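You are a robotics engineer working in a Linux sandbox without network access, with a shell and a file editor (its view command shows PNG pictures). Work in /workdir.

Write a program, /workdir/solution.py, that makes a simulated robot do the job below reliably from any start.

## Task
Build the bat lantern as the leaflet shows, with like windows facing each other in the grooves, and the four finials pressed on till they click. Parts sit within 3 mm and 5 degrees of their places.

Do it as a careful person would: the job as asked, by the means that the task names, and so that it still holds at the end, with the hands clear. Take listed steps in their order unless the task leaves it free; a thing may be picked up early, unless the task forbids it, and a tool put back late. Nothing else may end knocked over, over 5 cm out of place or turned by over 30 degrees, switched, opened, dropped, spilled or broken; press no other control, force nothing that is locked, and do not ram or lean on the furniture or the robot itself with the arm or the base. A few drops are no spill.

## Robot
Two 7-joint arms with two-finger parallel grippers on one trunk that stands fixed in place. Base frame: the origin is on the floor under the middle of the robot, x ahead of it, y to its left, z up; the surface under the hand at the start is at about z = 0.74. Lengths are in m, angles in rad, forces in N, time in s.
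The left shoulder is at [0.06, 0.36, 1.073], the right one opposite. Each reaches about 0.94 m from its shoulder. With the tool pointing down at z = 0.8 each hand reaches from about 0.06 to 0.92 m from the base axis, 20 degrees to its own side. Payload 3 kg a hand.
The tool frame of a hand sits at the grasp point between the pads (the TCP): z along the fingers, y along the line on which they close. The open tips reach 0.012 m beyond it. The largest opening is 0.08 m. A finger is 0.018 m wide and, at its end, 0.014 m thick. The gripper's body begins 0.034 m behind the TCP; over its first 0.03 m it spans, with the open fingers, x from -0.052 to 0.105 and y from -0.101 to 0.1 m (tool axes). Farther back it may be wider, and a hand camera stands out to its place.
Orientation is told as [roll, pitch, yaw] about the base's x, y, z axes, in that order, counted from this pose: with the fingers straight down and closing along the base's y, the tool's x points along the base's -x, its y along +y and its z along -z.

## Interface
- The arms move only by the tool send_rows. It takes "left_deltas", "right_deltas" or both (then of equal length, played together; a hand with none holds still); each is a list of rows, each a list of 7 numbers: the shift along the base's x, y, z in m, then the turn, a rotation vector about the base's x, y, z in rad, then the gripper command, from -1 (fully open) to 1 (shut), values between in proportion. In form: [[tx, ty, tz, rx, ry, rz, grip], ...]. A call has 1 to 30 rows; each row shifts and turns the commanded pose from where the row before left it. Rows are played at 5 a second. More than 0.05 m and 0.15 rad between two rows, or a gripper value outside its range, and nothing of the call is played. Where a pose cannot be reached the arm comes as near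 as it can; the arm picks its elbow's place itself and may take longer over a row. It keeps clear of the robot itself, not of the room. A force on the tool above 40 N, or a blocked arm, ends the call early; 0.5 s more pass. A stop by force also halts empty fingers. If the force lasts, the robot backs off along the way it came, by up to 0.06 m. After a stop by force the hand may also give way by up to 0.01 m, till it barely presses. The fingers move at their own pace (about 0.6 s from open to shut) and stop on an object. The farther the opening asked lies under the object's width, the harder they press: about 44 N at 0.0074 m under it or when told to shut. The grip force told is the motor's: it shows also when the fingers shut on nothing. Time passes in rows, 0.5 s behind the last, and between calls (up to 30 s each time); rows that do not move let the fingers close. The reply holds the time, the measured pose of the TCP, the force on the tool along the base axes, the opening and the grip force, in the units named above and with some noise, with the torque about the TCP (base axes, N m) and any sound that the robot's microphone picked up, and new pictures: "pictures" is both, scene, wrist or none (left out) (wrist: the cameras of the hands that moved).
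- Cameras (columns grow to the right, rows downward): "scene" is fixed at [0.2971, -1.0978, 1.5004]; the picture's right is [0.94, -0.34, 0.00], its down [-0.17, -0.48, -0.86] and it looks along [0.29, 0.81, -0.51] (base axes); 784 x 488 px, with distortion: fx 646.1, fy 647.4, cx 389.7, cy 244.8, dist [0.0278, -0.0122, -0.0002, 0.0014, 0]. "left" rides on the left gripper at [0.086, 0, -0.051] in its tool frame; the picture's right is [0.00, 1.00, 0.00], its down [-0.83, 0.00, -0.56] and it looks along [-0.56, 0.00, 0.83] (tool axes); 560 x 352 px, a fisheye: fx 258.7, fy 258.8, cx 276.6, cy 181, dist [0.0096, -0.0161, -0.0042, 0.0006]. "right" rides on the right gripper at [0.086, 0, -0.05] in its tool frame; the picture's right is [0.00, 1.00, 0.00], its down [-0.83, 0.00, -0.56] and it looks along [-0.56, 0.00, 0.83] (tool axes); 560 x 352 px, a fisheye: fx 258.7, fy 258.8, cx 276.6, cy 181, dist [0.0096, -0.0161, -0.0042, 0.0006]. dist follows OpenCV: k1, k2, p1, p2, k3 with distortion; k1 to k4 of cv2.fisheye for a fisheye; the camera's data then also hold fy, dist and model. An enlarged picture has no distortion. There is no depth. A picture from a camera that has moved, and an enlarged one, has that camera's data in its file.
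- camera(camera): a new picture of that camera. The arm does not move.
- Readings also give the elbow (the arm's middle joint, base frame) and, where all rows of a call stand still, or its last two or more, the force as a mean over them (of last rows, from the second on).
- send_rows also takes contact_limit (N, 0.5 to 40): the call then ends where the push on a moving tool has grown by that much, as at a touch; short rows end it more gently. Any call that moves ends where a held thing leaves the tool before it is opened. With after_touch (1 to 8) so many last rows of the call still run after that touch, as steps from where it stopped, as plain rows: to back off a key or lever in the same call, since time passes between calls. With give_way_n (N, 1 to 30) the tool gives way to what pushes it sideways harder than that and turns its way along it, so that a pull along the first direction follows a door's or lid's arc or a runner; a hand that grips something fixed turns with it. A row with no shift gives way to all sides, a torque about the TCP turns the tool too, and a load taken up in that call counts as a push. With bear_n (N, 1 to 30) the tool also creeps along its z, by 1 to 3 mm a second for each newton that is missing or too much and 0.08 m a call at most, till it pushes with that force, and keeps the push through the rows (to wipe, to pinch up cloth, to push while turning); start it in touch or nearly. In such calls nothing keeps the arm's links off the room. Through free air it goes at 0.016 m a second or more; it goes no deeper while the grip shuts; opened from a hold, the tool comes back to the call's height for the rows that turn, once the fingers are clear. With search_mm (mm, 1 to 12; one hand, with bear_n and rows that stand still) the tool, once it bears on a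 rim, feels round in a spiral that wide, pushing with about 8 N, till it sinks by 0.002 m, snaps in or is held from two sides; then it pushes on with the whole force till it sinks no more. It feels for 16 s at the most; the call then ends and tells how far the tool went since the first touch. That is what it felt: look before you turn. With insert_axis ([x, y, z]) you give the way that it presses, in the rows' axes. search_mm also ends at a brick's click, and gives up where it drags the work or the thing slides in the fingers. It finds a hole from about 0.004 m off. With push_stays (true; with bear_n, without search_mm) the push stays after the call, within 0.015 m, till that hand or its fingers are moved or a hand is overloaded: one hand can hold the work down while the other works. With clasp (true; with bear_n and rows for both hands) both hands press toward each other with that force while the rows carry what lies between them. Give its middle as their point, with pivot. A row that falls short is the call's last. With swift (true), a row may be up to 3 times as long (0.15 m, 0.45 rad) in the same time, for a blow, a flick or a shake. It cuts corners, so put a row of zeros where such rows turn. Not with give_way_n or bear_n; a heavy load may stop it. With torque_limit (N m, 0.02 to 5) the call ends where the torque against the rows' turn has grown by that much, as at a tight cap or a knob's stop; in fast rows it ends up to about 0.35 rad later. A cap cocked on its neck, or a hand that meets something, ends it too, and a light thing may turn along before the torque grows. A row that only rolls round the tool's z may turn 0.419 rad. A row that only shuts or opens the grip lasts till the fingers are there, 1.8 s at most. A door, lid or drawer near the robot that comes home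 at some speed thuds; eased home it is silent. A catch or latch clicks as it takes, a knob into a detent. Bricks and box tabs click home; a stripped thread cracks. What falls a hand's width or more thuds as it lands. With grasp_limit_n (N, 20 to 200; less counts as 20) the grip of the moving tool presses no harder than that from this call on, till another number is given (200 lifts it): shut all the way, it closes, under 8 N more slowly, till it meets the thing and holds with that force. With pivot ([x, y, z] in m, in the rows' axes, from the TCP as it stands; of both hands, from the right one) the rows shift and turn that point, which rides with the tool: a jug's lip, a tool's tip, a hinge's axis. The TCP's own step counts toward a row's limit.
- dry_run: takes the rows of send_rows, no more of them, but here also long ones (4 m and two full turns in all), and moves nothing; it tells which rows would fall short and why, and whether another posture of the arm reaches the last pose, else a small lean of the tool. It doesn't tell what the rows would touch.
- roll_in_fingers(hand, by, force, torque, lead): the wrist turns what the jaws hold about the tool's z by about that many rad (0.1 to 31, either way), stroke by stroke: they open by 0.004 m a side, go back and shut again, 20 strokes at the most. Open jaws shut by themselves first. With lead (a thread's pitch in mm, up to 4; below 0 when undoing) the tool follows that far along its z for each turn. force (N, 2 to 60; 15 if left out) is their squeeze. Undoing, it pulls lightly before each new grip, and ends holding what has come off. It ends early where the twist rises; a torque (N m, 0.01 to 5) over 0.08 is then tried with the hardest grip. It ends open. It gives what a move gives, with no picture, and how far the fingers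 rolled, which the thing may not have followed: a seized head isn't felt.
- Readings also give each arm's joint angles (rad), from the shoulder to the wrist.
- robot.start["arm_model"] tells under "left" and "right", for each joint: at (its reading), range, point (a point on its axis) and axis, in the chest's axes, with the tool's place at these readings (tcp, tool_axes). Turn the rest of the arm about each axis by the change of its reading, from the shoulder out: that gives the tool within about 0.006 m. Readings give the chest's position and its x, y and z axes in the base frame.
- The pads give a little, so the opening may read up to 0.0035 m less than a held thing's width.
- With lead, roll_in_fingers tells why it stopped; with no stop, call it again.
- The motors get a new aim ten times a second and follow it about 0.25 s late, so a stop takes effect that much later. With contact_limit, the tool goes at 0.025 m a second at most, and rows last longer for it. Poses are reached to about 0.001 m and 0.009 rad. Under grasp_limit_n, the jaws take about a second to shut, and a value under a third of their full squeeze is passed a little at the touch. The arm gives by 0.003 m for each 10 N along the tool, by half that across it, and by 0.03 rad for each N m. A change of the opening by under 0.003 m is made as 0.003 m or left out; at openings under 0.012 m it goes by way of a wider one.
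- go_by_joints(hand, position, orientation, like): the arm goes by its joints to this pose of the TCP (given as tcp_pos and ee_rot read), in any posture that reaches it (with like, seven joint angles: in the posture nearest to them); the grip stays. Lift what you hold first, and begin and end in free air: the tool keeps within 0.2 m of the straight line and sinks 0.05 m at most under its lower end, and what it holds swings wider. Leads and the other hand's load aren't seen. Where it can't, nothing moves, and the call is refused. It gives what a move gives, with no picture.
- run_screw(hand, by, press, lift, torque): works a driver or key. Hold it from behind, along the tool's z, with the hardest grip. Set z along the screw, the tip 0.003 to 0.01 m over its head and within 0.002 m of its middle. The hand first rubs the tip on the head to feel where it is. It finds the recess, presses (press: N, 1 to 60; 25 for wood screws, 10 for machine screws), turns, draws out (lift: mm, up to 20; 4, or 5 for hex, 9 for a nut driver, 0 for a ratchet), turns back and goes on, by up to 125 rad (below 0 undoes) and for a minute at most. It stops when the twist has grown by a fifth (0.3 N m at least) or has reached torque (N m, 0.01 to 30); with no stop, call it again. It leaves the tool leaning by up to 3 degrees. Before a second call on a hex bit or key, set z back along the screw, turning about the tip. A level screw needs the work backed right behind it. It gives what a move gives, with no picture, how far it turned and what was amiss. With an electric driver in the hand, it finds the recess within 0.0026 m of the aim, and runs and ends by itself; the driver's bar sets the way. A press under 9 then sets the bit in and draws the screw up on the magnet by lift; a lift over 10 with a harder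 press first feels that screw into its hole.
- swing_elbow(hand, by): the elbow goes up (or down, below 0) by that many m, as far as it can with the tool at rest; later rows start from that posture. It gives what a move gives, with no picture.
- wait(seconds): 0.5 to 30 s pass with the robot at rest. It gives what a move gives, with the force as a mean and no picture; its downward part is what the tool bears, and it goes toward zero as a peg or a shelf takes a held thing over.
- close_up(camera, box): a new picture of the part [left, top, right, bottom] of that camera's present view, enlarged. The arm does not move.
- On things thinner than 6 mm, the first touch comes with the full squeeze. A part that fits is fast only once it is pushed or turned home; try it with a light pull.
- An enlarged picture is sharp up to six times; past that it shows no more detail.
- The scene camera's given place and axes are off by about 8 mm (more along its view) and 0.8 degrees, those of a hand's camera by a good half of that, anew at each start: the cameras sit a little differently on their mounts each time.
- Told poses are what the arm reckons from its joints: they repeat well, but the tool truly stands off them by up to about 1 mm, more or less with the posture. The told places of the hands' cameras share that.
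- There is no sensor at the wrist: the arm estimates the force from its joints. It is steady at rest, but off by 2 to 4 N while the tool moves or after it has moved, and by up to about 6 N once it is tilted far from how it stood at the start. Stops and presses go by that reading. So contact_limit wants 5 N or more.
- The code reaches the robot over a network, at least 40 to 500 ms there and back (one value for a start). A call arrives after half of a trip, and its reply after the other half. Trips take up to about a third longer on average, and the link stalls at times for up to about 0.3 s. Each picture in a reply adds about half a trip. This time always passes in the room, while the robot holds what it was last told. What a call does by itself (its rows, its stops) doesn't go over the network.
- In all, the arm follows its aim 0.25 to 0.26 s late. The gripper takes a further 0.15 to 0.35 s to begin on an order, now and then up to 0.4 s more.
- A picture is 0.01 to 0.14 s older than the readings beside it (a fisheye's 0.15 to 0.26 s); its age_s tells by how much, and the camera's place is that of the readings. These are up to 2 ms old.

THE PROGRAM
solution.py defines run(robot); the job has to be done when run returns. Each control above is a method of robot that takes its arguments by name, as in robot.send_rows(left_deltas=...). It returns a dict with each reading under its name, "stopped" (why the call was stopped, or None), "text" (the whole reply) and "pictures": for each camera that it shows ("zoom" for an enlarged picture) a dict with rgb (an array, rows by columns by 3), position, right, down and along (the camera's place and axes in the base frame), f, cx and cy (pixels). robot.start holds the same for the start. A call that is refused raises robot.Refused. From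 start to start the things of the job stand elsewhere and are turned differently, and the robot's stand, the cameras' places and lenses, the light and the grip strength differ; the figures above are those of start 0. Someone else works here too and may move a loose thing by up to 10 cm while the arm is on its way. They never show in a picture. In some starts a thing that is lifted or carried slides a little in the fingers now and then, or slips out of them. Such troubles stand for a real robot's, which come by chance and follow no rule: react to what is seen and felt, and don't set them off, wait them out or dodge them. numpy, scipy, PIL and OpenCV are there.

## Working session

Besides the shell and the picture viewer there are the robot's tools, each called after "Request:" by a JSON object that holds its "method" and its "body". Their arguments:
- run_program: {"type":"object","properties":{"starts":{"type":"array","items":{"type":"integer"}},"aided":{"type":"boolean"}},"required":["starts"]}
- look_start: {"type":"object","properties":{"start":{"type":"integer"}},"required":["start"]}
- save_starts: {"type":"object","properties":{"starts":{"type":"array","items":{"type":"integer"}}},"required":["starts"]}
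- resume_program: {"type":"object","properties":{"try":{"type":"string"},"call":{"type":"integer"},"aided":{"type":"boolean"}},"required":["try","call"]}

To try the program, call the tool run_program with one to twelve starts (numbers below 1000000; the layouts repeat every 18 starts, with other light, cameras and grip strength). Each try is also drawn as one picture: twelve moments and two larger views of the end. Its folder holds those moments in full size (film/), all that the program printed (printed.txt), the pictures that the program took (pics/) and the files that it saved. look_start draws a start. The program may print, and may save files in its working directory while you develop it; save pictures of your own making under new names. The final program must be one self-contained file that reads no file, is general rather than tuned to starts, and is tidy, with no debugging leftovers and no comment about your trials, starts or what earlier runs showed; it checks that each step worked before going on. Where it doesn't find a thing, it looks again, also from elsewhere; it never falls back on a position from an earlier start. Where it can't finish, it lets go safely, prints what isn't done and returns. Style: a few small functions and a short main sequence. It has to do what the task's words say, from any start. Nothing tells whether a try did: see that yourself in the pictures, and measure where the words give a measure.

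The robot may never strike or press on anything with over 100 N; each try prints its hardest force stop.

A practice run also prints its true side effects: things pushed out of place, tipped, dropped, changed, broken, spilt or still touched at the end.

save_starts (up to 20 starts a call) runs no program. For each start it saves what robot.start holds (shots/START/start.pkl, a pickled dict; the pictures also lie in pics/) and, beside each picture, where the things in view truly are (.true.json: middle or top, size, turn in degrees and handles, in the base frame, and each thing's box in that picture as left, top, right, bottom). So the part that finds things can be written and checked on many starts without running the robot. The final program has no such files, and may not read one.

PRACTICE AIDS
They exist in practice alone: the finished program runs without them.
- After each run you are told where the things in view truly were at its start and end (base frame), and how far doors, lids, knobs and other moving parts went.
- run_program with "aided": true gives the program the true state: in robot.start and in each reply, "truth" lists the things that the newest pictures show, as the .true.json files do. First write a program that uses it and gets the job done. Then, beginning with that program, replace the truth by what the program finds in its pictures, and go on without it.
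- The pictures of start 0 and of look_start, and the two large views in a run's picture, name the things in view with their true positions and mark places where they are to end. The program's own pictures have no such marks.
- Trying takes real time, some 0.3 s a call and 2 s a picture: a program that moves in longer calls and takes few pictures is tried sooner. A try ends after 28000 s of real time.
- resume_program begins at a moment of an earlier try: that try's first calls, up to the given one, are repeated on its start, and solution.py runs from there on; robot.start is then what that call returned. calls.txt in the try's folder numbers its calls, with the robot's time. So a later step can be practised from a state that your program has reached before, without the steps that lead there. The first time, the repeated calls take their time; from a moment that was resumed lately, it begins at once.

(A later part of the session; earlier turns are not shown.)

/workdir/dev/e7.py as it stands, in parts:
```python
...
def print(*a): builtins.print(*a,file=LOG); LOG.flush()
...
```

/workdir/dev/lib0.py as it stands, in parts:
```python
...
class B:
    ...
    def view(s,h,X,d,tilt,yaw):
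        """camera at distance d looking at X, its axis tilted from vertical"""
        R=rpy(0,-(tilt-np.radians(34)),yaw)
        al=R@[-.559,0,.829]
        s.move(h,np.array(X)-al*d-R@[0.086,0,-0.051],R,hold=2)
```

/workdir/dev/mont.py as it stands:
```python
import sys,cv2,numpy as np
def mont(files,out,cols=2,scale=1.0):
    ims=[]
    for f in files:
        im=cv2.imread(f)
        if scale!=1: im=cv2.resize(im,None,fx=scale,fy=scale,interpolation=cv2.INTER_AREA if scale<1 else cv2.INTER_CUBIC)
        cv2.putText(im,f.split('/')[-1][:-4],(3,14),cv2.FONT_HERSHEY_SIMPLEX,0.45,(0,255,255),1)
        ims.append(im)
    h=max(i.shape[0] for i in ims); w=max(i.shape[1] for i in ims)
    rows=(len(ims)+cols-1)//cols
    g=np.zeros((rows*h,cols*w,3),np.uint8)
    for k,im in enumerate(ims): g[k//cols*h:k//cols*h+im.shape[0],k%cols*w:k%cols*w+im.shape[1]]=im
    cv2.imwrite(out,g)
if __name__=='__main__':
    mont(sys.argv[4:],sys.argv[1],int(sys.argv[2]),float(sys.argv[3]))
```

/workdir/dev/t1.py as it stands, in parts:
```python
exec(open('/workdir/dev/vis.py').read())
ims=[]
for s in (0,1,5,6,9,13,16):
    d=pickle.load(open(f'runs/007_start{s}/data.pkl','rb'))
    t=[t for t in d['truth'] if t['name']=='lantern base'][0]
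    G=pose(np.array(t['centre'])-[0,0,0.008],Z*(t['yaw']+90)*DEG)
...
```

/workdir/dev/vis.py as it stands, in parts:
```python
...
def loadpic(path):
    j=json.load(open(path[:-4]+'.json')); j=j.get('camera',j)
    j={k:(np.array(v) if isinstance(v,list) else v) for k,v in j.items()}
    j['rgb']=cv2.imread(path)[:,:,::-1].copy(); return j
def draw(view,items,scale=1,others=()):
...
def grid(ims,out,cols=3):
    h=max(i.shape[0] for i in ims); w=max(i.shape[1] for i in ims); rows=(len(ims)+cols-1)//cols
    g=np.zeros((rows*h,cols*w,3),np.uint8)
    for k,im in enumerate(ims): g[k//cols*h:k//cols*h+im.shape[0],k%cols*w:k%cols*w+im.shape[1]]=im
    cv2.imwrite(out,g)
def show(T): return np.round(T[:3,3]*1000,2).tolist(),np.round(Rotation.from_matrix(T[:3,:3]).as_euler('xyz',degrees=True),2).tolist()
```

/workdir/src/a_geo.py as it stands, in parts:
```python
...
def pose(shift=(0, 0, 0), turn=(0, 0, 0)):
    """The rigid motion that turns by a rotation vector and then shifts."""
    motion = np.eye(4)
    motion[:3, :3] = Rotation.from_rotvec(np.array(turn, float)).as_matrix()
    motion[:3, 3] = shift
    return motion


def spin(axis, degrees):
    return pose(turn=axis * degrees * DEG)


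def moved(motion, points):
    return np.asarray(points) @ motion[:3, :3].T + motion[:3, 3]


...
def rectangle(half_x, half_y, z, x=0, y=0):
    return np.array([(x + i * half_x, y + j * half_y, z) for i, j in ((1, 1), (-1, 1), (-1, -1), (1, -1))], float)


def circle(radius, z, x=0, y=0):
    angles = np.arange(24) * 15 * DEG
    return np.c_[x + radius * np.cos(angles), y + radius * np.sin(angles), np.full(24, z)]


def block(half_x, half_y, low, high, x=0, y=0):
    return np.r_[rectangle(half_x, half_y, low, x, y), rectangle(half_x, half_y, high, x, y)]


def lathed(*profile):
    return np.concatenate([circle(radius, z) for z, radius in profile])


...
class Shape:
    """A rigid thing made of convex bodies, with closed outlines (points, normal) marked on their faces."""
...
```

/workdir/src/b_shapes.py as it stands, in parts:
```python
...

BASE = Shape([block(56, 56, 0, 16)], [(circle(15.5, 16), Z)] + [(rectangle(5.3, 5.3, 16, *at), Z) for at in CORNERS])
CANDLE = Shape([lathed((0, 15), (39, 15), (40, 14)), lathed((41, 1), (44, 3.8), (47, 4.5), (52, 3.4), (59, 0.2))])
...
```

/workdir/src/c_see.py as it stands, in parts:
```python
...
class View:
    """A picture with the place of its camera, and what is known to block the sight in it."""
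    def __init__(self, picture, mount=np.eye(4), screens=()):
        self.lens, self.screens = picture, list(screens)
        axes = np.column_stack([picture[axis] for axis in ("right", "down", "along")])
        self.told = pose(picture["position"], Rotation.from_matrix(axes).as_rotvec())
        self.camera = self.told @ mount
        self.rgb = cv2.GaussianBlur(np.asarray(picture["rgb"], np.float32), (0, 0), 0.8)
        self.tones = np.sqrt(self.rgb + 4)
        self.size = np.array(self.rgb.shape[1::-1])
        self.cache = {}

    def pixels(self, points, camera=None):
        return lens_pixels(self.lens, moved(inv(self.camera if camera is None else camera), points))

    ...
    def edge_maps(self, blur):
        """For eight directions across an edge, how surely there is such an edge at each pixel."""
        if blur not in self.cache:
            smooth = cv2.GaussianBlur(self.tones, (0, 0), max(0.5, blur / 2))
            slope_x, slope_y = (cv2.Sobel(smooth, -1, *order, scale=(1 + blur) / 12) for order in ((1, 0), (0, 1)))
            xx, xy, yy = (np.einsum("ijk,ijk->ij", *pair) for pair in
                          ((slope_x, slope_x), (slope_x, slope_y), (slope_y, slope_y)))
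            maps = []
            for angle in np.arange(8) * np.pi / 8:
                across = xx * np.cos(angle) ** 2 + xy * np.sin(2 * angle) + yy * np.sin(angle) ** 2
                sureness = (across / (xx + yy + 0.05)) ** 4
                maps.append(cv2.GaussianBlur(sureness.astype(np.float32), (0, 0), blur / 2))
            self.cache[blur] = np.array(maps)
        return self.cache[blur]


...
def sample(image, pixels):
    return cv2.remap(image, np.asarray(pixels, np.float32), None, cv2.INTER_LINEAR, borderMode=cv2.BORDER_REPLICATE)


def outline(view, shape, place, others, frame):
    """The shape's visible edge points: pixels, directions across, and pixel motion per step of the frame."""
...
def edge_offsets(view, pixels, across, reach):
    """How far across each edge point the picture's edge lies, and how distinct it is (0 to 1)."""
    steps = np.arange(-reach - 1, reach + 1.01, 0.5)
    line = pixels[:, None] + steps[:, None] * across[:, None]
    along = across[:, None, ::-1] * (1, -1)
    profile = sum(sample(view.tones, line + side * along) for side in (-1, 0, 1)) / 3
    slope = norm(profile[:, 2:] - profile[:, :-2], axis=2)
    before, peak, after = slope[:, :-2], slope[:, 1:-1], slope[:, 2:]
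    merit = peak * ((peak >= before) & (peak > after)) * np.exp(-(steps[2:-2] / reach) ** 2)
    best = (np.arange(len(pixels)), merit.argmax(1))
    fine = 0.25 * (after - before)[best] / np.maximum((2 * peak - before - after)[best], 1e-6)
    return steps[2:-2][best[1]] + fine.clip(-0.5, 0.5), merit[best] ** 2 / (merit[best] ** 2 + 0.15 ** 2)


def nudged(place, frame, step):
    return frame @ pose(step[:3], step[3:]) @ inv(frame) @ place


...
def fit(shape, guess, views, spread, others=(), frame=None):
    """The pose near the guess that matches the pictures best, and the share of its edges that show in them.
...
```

View /workdir/pics/m.png

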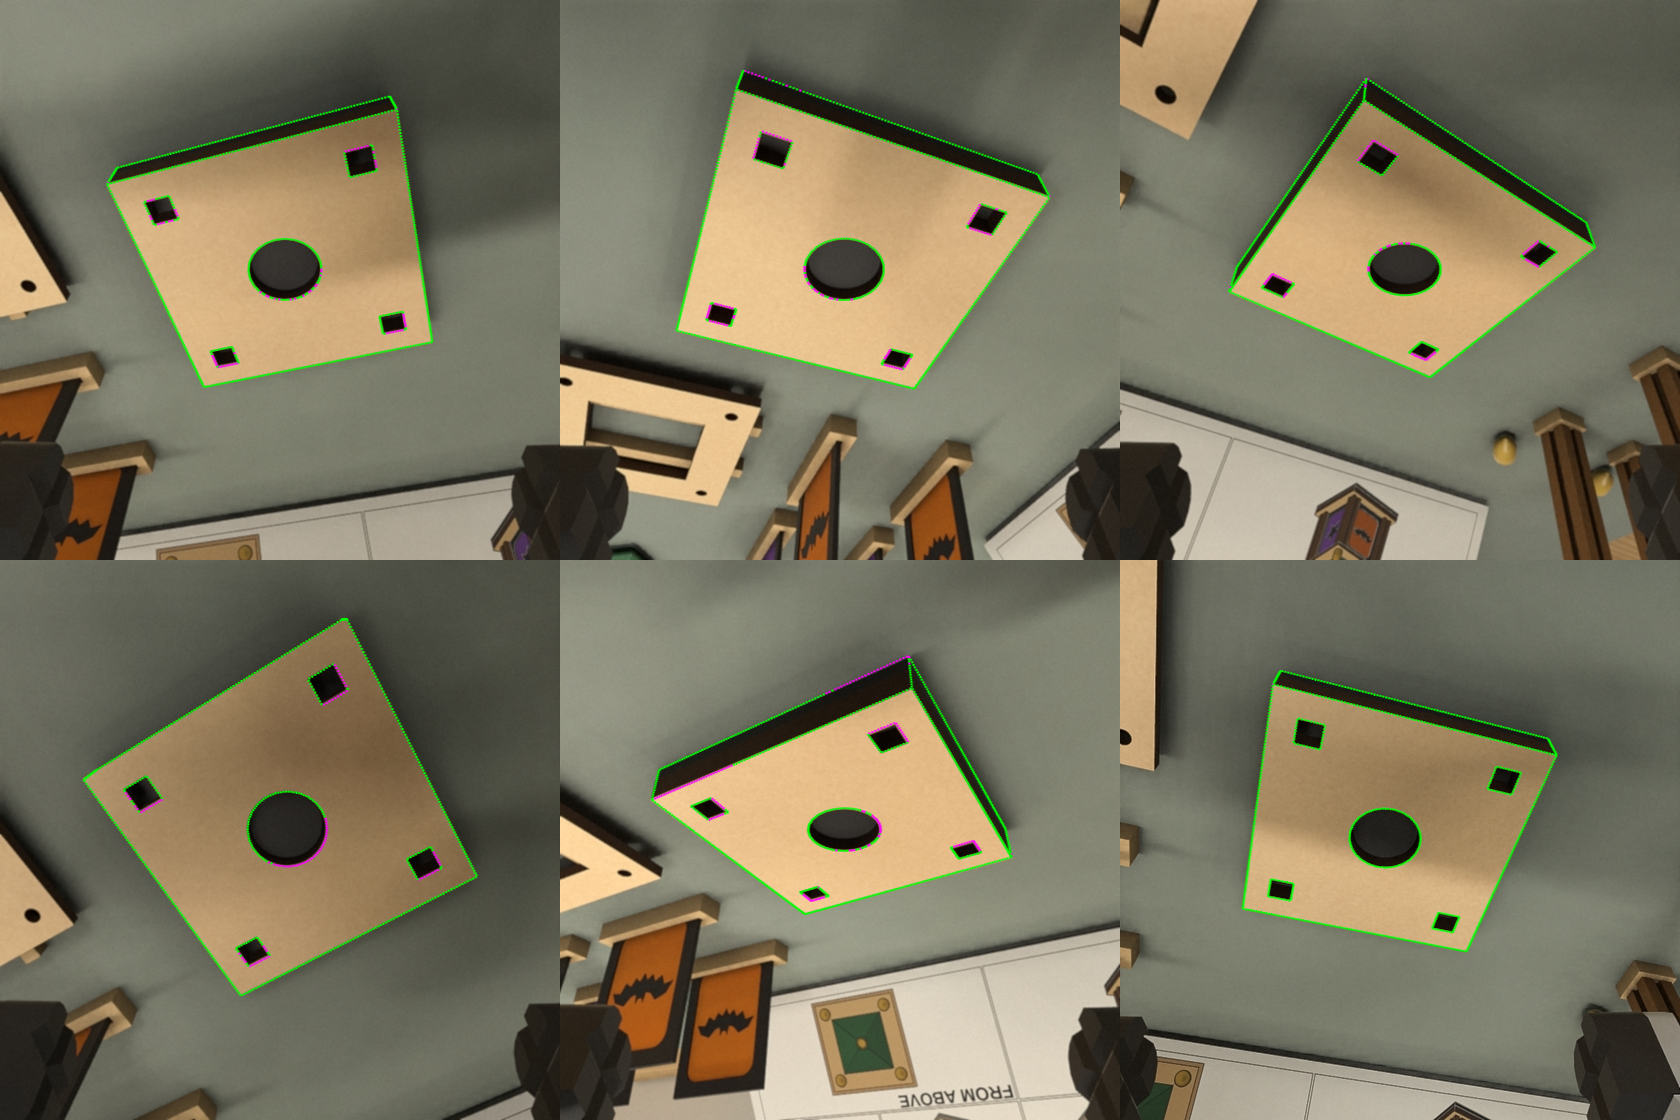

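```bash
cd /workdir; ls runs/003_start0/pics runs/004_start0/pics | grep png | tr '\n' ' '; cat runs/003_start0/pics/$(ls runs/003_start0/pics | grep zoom.json | head -1); cat dev/e2.py | head -30; python3 dev/mont.py pics/m2.png 6 0.5 runs/003_start0/pics/*zoom.png
```

```text
000_left.png 000_right.png 000_scene.png 003_left.png 005_zoom.png 007_zoom.png 008_zoom.png 009_zoom.png 010_zoom.png 013_zoom.png 014_zoom.png 015_zoom.png 017_zoom.png 021_zoom.png 024_zoom.png 026_zoom.png 030_zoom.png 032_zoom.png 033_zoom.png 034_zoom.png 039_zoom.png 000_left.png 000_right.png 000_scene.png 055_zoom.png 058_zoom.png 063_right.png 064_zoom.png 065_zoom.png 068_zoom.png 069_zoom.png 084_left.png {"position": [0.65, 0.2048, 1.0104], "right": [0.0014, 1.0, -0.0027], "down": [1.0, -0.0014, 0.0039], "along": [0.0038, -0.0027, -1.0], "f": 1519.1, "cx": 277.5, "cy": 285.6, "age_s": 0.227}def run(robot):
    b=B(robot); rad=np.radians
    h='left'
    cp,cR=b.pose(h)
    def step(d,w=(0,0,0),n=1,hold=0,**kw):
        nonlocal cp,cR
        d=np.array(d,float);w=np.array(w,float)
        t=time.time()
        b.rows(h,[[*(d/n),*(w/n),b.grip[h]]]*n+[[0]*6+[b.grip[h]]]*hold,**kw)
        cp=cp+d; cR=Rot.from_rotvec(w).as_matrix()@cR
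        p,R=b.pose(h)
        print(np.round(d*1000,1),n,hold,'err',np.round((p-cp)*1000,2),np.round(Rot.from_matrix(R@cR.T).as_rotvec()*1000,1),b.last[h+'_wrist_force'],b.last['clock'],b.last['stopped'])
    step([0.1,-0.1,-0.1],n=4); step([0,0,0]); step([0,0,0],hold=5)
    for k in range(6): step([0.0002,0,0])
    for k in range(6): step([-0.0002,0,0])
    for k in range(4): step([0,0.0003,0])
    for k in range(4): step([0,-0.0003,0])
    for k in range(4): step([0,0,-0.002])
    for k in range(3): step([0,0,0.002])
    for k in range(3): step([0,0,0],[0,0.003,0])
    for k in range(3): step([0,0,0],[0,-0.003,0])
    step([0.03,0,0]);step([-0.03,0,0]);step([0,0.03,0]);step([0,-0.03,0]);step([0,0,0.03]);step([0,0,-0.03],n=10)
    print(b.last['text'])
    print(robot.dry_run(left_deltas=[[0.1,0,0,0,0,0,-1],[0.1,0,0,0,0,0,-1],[0.1,0,0,0,0,0,-1],[0.1,0,0,0,0,0,-1]]))
    # look at the left fingers with the right camera
    b.move('left',[0.55,0.05,0.97],rpy(0,0,0))
    b.setgrip('left',0.03)
    print(b.last['text'])
    b.zoom('left',b.pose('left')[0],3)
    b.setgrip('left',0.0)
```

```bash
cd /workdir; cat > dev/t2.py <<'E'
exec(open('/workdir/dev/vis.py').read())
for gam in (0.5,1,1.6,2.2):
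  out=[]
  for s in (0,1,5,6,9,13,16):
    d=pickle.load(open(f'runs/007_start{s}/data.pkl','rb'))
    t=[t for t in d['truth'] if t['name']=='lantern base'][0]
    G=pose(np.array(t['centre'])-[0,0,0.008],Z*(t['yaw']+90)*DEG)
    for h in ('left','right'):
        v=[View(e['pic']) for e in d['log'] if e['tag']=='cal' and e['hand']==h][3]
        v.tones=((v.rgb+4)/255)**gam*16
        P,sc=fit(BASE,G,[v],(5,5,4,0.6,0.6,1.5))
        px,ac,mo,ch=outline(v,BASE,P,[],P)
        off,su=edge_offsets(v,px,ac,3)
        pts=BASE.points[ch]*1000
        hole=(abs(abs(pts[:,:2])-40).max(1)<6); well=norm(pts[:,:2],axis=1)<17
        outw=np.where(well[:,None],pts[:,:2],pts[:,:2]-40*np.sign(pts[:,:2]))
        t=BASE.tangents[ch][:,:2]; n=np.c_[t[:,1],-t[:,0]]; n*=np.sign((n*outw).sum(1))[:,None]
        k=np.einsum('ij,ijk,ik->i',ac,mo[:,:,:2],n)/1000
        out.append([10.6+2*np.median((off/k)[hole]),31+2*np.median((off/k)[well])])
  out=np.array(out); print(gam,np.round(out[:,0],2),np.round(out.mean(0),2),np.round(out.std(0),2))
E
python3 dev/t2.py
```

```text
0.5 [10.09  9.87  9.92  9.74  9.73 10.01  9.66  9.8   9.77  9.71  9.83  9.71
 10.11 10.15] [ 9.87 30.5 ] [0.16 0.16]
1 [10.31 10.18 10.22 10.08 10.05 10.24 10.02 10.13 10.06 10.01 10.11 10.07
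 10.32 10.35] [10.15 30.75] [0.11 0.12]
1.6 [10.51 10.42 10.43 10.37 10.32 10.46 10.32 10.41 10.32 10.29 10.35 10.36
 10.51 10.53] [10.4  30.99] [0.08 0.08]
2.2 [10.64 10.56 10.59 10.57 10.53 10.58 10.5  10.57 10.5  10.49 10.53 10.56
 10.62 10.65] [10.56 31.18] [0.05 0.06]/workdir/dev/t2.py:19: RuntimeWarning: divide by zero encountered in divide
  out.append([10.6+2*np.median((off/k)[hole]),31+2*np.median((off/k)[well])])
```

View /workdir/pics/m2.png

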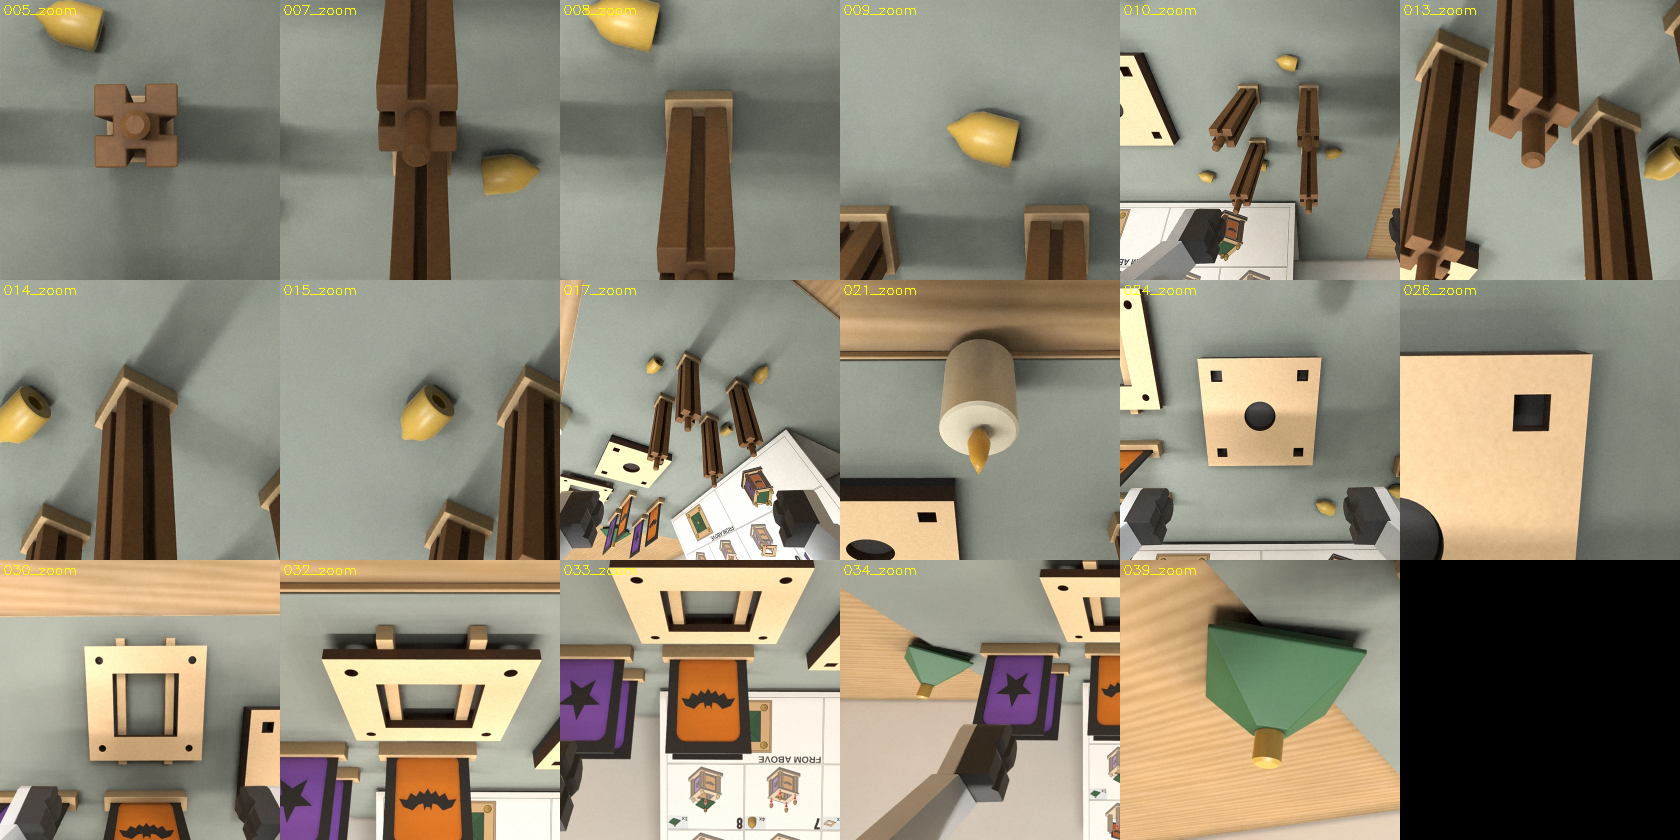

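```bash
cd /workdir; python3 - <<'E'
s=open('src/c_see.py').read()
s=s.replace('''        self.rgb = cv2.GaussianBlur(np.asarray(picture["rgb"], np.float32), (0, 0), 0.8)
        self.tones = np.sqrt(self.rgb + 4)
        self.size = np.array(self.rgb.shape[1::-1])
''','''        self.light = cv2.GaussianBlur((np.asarray(picture["rgb"], np.float32) / 255) ** 2.2, (0, 0), 0.8) + 0.001
        self.size = np.array(self.light.shape[1::-1])
''')
s=s.replace("cv2.GaussianBlur(self.tones, (0, 0), max(0.5, blur / 2))","cv2.GaussianBlur(16 * self.light ** 0.25, (0, 0), blur / 2)")
s=s.replace('''    profile = sum(sample(view.tones, line + side * along) for side in (-1, 0, 1)) / 3
    slope = norm(profile[:, 2:] - profile[:, :-2], axis=2)
''','''    profile = sum(sample(view.light, line + side * along) for side in (-1, 0, 1)) / 3
    slope = norm((profile[:, 2:] - profile[:, :-2]) / profile.mean(1, keepdims=True) ** 0.7, axis=2)
''')
s=s.replace("merit[best] ** 2 + 0.15 ** 2","merit[best] ** 2 + 0.025 ** 2")
open('src/c_see.py','w').write(s)
s=open('src/b_shapes.py').read().replace("circle(15.5, 16)","circle(15.6, 16)")
open('src/b_shapes.py','w').write(s)
E
cat >> dev/vis.py <<'E'
def calib(s,h):
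    d=pickle.load(open(f'/workdir/runs/007_start{s}/data.pkl','rb'))
    t=[t for t in d['truth'] if t['name']=='lantern base'][0]
    G=pose(np.array(t['centre'])-[0,0,0.008],Z*(t['yaw']+90)*DEG)
    views=[View(e['pic']) for e in d['log'] if e['tag']=='cal' and e['hand']==h]
    top=rectangle(56,56,16)*MM
    obs=[v.pixels(moved(fit(BASE,G,[v],(5,5,4,0.6,0.6,1.5))[0],top)) for v in views]
    def res(x):
        B=nudged(G,pose(G[:3,3]),np.r_[x[:3],0,0,x[3]]); M=pose(x[4:7],x[7:])
        return np.concatenate([(v.pixels(moved(B,top),v.told@M)-o).ravel() for v,o in zip(views,obs)]+[x[4:7]/0.004*0.5,x[7:]/0.008*0.5])
    r=least_squares(res,np.zeros(10),x_scale=1e-3)
    return pose(r.x[4:7],r.x[7:]),r
from scipy.spatial import cKDTree
def refine(build,p0,sig,items,iters=3):
    """items: list of (guess pose,[views],spread,others)"""
    p=np.array(p0,float); poses=[it[0] for it in items]
    for itn in range(iters):
        sh=build(*p); meas=[]
        for k,(G,vs,sp,oth) in enumerate(items):
            poses[k],sc=fit(sh,poses[k],vs,sp if itn==0 else np.minimum(sp,1),oth)
            for v in vs:
                px,ac,_,_=outline(v,sh,poses[k],oth,np.eye(4)); off,su=edge_offsets(v,px,ac,(8,5,3)[min(itn,2)])
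                m=su>0.5; meas.append((k,v,(px+off[:,None]*ac)[m],ac[m]))
        def res(x):
            sh=build(*x[:len(p)]); out=[(x[:len(p)]-p0)/sig*3]
            for k,v,pts,ac0 in meas:
                d=x[len(p)+6*k:len(p)+6*k+6]; P=nudged(poses[k],pose(poses[k][:3,3]),d*np.repeat([MM,DEG],3))
                px,ac,_,_=outline(v,sh,P,items[k][3],np.eye(4))
                f=lambda px,ac: np.c_[px,15*(ac[:,0]**2-ac[:,1]**2),30*ac[:,0]*ac[:,1]]
                _,i=cKDTree(f(px,ac)).query(f(pts,ac0)); a=ac[i]*np.sign((ac[i]*ac0).sum(1))[:,None]
                out.append(((pts-px[i])*a).sum(1))
            out+= [x[len(p)+6*k:len(p)+6*k+6]/np.array(it[2]) for k,it in enumerate(items)]
            return np.concatenate(out)
        x=np.r_[p,np.zeros(6*len(items))]
        for _ in range(2):
            r=res(x); J=np.stack([(res(x+0.05*e)-r)/0.05 for e in np.eye(len(x))],1)
            w=1/(1+(r/1.5)**2); w[:len(p)]=1; w[abs(J).max(1)>60]=0
            x=x-np.linalg.solve(J.T*w@J+1e-6*np.eye(len(x)),J.T*w@r)
        p=x[:len(p)]
        for k in range(len(items)): poses[k]=nudged(poses[k],pose(poses[k][:3,3]),x[len(p)+6*k:len(p)+6*k+6]*np.repeat([MM,DEG],3))
        print(np.round(p,2),'med',np.round(np.median(abs(r)),2))
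    return p,poses
E
cat > dev/t3.py <<'E'
exec(open('/workdir/dev/vis.py').read())
M={h:calib(0,h)[0] for h in ('left','right')}; pickle.dump(M,open('dev/M0.pkl','wb'))
print({h:show(m) for h,m in M.items()})
E
python3 dev/t3.py; cat dev/e4.py | head -70; python3 dev/mont.py pics/m2.png 6 0.5 runs/005_start0/pics/*zoom.png
```

```text
{'left': ([1.18, -0.17, -0.87], [-0.4, -0.14, 0.03]), 'right': ([-3.04, -6.43, 0.52], [-0.39, -0.35, 0.09])}
def run(robot):
    b=B(robot); rad=np.radians
    h='left'
    def msg(): return [l for l in b.last['text'].splitlines() if not l.startswith(('left_','right_','chest','clock','left joints','right joints'))]
    def things(name): return [(t['centre'],t['tilt'],t['yaw']) for t in robot.camera(camera='left')['truth'] if t['name']==name]
    b.setgrip(h,0.0)
    for lean in [0,15,30,40,-15,-30,-45]:
        R=rpy(0,-rad(lean),rad(-90)) if lean>0 else rpy(0,-rad(lean),rad(90))
        R=rpy(0,-rad(lean),0) if lean>=0 else rpy(0,-rad(lean),rad(90))
        b.move(h,[0.47,0.3,0.82],R); b.move(h,[0.47,0.3,0.762],R)
        b.rows(h,[[0,0,-0.0005,0,0,0,1]]*30,contact_limit=5)
        print('LEAN',lean,b.last['left_tcp_pos'],b.last['left_wrist_force'],b.last['left_torque'],msg())
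        b.rows(h,[[0,0,0.03,0,0,0,1]]*2)
    b.move(h,[0.5,0.25,0.9],rpy(0,0,0))
    print(b.last['left_joint angles'])
    r=robot.go_by_joints(hand='left',position=[0.52,0.1,0.95],orientation=[0,0,0],like=[0.3,0.2,0.2,2.1,0,0.8,0.5]); b.last=r; print(r['text'])
    # move the candle away, then take the finial at (0.78,0.047)
    X=np.array([0.78,0.047,0.7535])
    b.setgrip(h,0.03)
    R=rpy(0,-rad(15),rad(-15))
    print(things('finial'))
```

View /workdir/pics/m2.png

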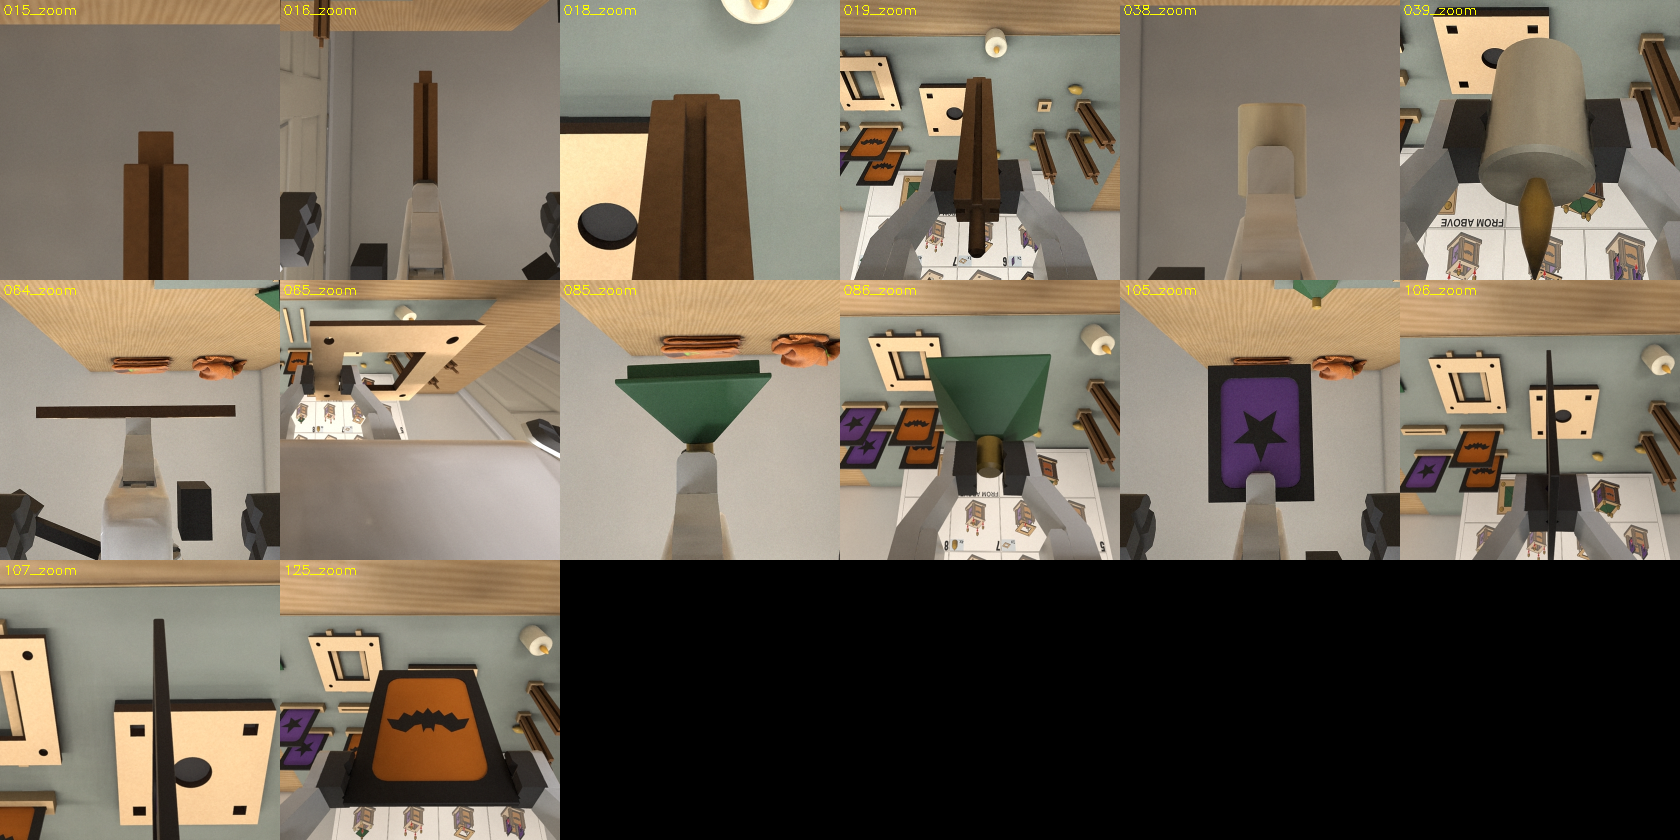

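```bash
cd /workdir; cat > dev/t4.py <<'E'
exec(open('/workdir/dev/vis.py').read())
M=pickle.load(open('dev/M0.pkl','rb'))
NOM=np.eye(4); NOM[:3,:3]=np.array([[0,1,0],[-.829,0,-.559],[-.559,0,.829]]).T; NOM[:3,3]=[0.086,0,-0.051]
def V(run,n,h): return View(loadpic(f'runs/{run:03d}_start0/pics/{n:03d}_zoom.png'),M[h])
def tool(v): return v.told@inv(NOM)
ims=[]
def out(sh,poses,items):
    for P,it in zip(poses,items):
        print(show(P))
        for v in it[1][:2]: ims.append(draw(v,[(sh,P)],1,it[3]))
what=sys.argv[1]
fing=lambda w: Shape([block(9,10,-45,12,0,s*(w/2+10)) for s in (1,-1)]+[block(30,100,-100,-34)])
if what=='post':
    def build(ten,tl,top,gw,gd,pr,ch):
        groove = np.array([(9, -gw, tl), (9, gw, tl), (9, gw, top), (9, -gw, top)])
        marks = [(moved(turn, o), moved(turn, n)) for turn in (spin(Z, a) for a in range(0, 360, 90)) for o, n in ((groove, X), (rectangle(gd/2, gw, top, 9-gd/2), Z))]
        return Shape([block(ten, ten, 0, tl), block(9, 9, tl, top), lathed((top, pr), (116-ch, pr), (116, pr-ch))], marks)
    sock=Shape([block(12,12,0,9)])
    items=[]
    G=pose([0.65,0.205,0.746]); items.append((G,[V(3,n,'left') for n in (7,13,5,8,14)],(2,2,1,1,1,2),[(sock,G)]))
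    v=V(5,19,'left'); T=tool(v); G=pose(T[:3,3]-[0,0,0.092])
    items.append((G,[v,V(5,18,'left')],(2,2,1,1,1,2),[(fing(18),T)]))
    items.append((G,[V(5,16,'right'),V(5,15,'right')],(2,2,1,1,1,2),[(fing(18),T)]))
    p,poses=refine(build,[5,9,100,2.1,4,3,1.2],1.0,items); out(build(*p),poses,items)
if what=='candle':
    def build(r,h,ch,z0,r1,z1,r2,z2,r3,z3): return Shape([lathed((0, r), (h-ch, r), (h, r-ch)), lathed((z0, 1), (z1, r1), (z2, r2), (z3, r3), (59, 0.2))])
    items=[(pose([0.524,0.041,0.746]),[V(3,21,'left')],(2,2,0.3,0.3,0.3,.1),[])]
    v=V(5,39,'left'); T=tool(v); G=pose(T[:3,3]-[0,0,0.029])
    items.append((G,[v],(2,2,1,1,1,.1),[(fing(30),T)]))
    items.append((G,[V(5,38,'right')],(2,2,1,1,1,.1),[(fing(30),T)]))
    p,poses=refine(build,[15,40,1,41,3.8,44,4.5,47,3.4,52],1.0,items); out(build(*p),poses,items)
if what=='roof':
    def build(pl,ph,e,tw,th,kr): return Shape([block(pl, pl, 0, ph), np.r_[block(33, 33, ph, ph+e), rectangle(tw, tw, th)], lathed((th, kr), (51, kr))])
    G=pose([0.735,-0.401,0.7445])@spin(Z,-38)
    items=[(G,[V(3,39,'right')],(3,3,2,6,6,3),[])]
    v=V(5,86,'right'); T=tool(v); G=pose(T[:3,3]-[0,0,0.052])
    items.append((G,[V(5,85,'left'),v],(4,2,2,5,5,5),[(fing(12),T)]))
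    p,poses=refine(build,[28.5,5,2,7,37,6],1.5,items,4); out(build(*p),poses,items)
if what=='finial':
    def build(r,z1,z2,r2,z3,r3,b): return Shape([lathed((0, r), (z1, r), (z2, r2), (z3, r3), (22, 0.5))], [(circle(b, 0), -Z)], spacing=0.6)
    G=pose([0.614,0.181,0.7535])@spin(Z,-105)@spin(Y,90)@pose([0,0,-0.011])
    items=[(G,[V(3,9,'left'),V(3,15,'left'),V(3,14,'left')],(2,2,1,3,3,5),[])]
    p,poses=refine(build,[7.5,12,16,6,18.8,3,3.1],1.0,items,4); out(build(*p),poses,items)
if what=='frame':
    def build(o,t,r,a): return Shape([block(52, 52, -t, t)], [(ol, Z * s) for s in (1, -1) for ol in [rectangle(o, o, t * s)] + [circle(r, t * s, *(np.array(at)*a/40)) for at in CORNERS]])
    items=[(pose([0.6,-0.18,0.758]),[V(3,30,'right'),V(3,32,'right')],(2,2,1,1,1,1),[])]
    p,poses=refine(build,[29,3,3.5,40],1.0,items); out(build(*p),poses,items)
    v=V(5,125,'right'); T=tool(v); G=pose(T[:3,3]-[0,0,0.082])@spin(Z,90)
    P,sc=fit(BAT,G,[v],(2,2,2,2,2,2),[(fing(69),T)]); print(show(P),sc); ims.append(draw(v,[(BAT,P)],1,[(fing(69),T)]))
    v=V(5,106,'right'); T=tool(v); G=pose(T[:3,3]-[0,0,0.082])
    for vs in ([v,V(5,107,'right')],[V(5,105,'left')]):
        P,sc=fit(STAR,G,vs,(2,2,2,2,2,2),[(fing(3),T)]); print(show(P),sc); ims+=[draw(v,[(STAR,P)],1,[(fing(3),T)]) for v in vs]
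grid(ims,f'pics/{what}.png')
E
for w in post candle roof finial frame; do echo $w; python3 dev/t4.py $w; done
```

```text
post
[  4.97   9.4  100.46   2.1    4.01   3.01   1.59] med 0.47
[  4.98   9.49 100.56   2.1    4.01   3.03   1.49] med 0.46
[  4.97   9.52 100.57   2.11   4.     3.03   1.5 ] med 0.44
([648.08, 204.97, 745.37], [0.19, 0.16, 0.67])
([499.22, 19.7, 916.52], [-0.02, 0.6, 0.47])
([500.71, 18.79, 919.08], [-0.25, 0.43, -1.05])
candle
[15.01 39.5   1.28 40.29  3.86 43.37  4.3  46.28  3.08 52.16] med 0.54
[15.07 39.36  1.31 40.06  3.89 43.25  4.3  46.16  3.06 52.17] med 0.31
[15.1  39.34  1.32 40.06  3.95 43.41  4.28 46.17  3.06 52.17] med 0.24
([522.89, 40.8, 745.04], [0.06, -0.54, 0.1])
([498.62, 19.97, 929.24], [0.45, -0.18, -0.03])
([499.84, 23.65, 932.07], [2.99, -0.25, -0.05])
roof
[29.1   5.21  2.99  6.82 37.05  6.31] med 1.13
[28.97  5.29  3.5   6.78 37.27  6.43] med 0.54
[29.    5.37  3.66  6.77 37.41  6.49] med 0.44
[28.98  5.5   3.7   6.76 37.56  6.48] med 0.45
([734.42, -397.55, 744.92], [5.68, 4.17, -37.78])
([500.77, -59.13, 927.92], [0.86, 2.38, 2.97])
finial
[ 7.4  12.   15.47  6.05 18.8   3.    3.05] med 0.59
[ 7.42 11.98 15.45  6.04 18.8   3.    3.05] med 0.52
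[ 7.42 11.97 15.44  6.04 18.8   3.    3.05] med 0.49
[ 7.41 11.95 15.42  6.05 18.8   3.    3.03] med 0.52
([614.62, 190.79, 752.45], [-0.05, 88.1, -104.67])
frame
[28.94  3.02  3.4  40.  ] med 0.19
[28.94  3.02  3.4  40.  ] med 0.19
[28.94  3.02  3.4  40.  ] med 0.19
([599.85, -180.08, 759.39], [0.02, 0.06, 0.02])
([500.34, -60.41, 918.02], [0.53, 0.29, 90.53]) 0.8003246775158381
([501.37, -60.02, 918.93], [0.2, -0.83, -0.38]) 0.9726014147656278
([499.07, -62.22, 916.62], [-0.27, 0.89, 0.27]) 0.9423185630977811
```

```bash
cd /workdir; python3 - <<'E'
import cv2,numpy as np
a=[cv2.imread(f'pics/{w}.png') for w in ('post','candle','roof')]
cv2.imwrite('pics/m.png',np.vstack(a))
a=[cv2.imread(f'pics/{w}.png') for w in ('finial','frame')]
cv2.imwrite('pics/m2.png',np.vstack(a))
E
```

```text
(no output)
```

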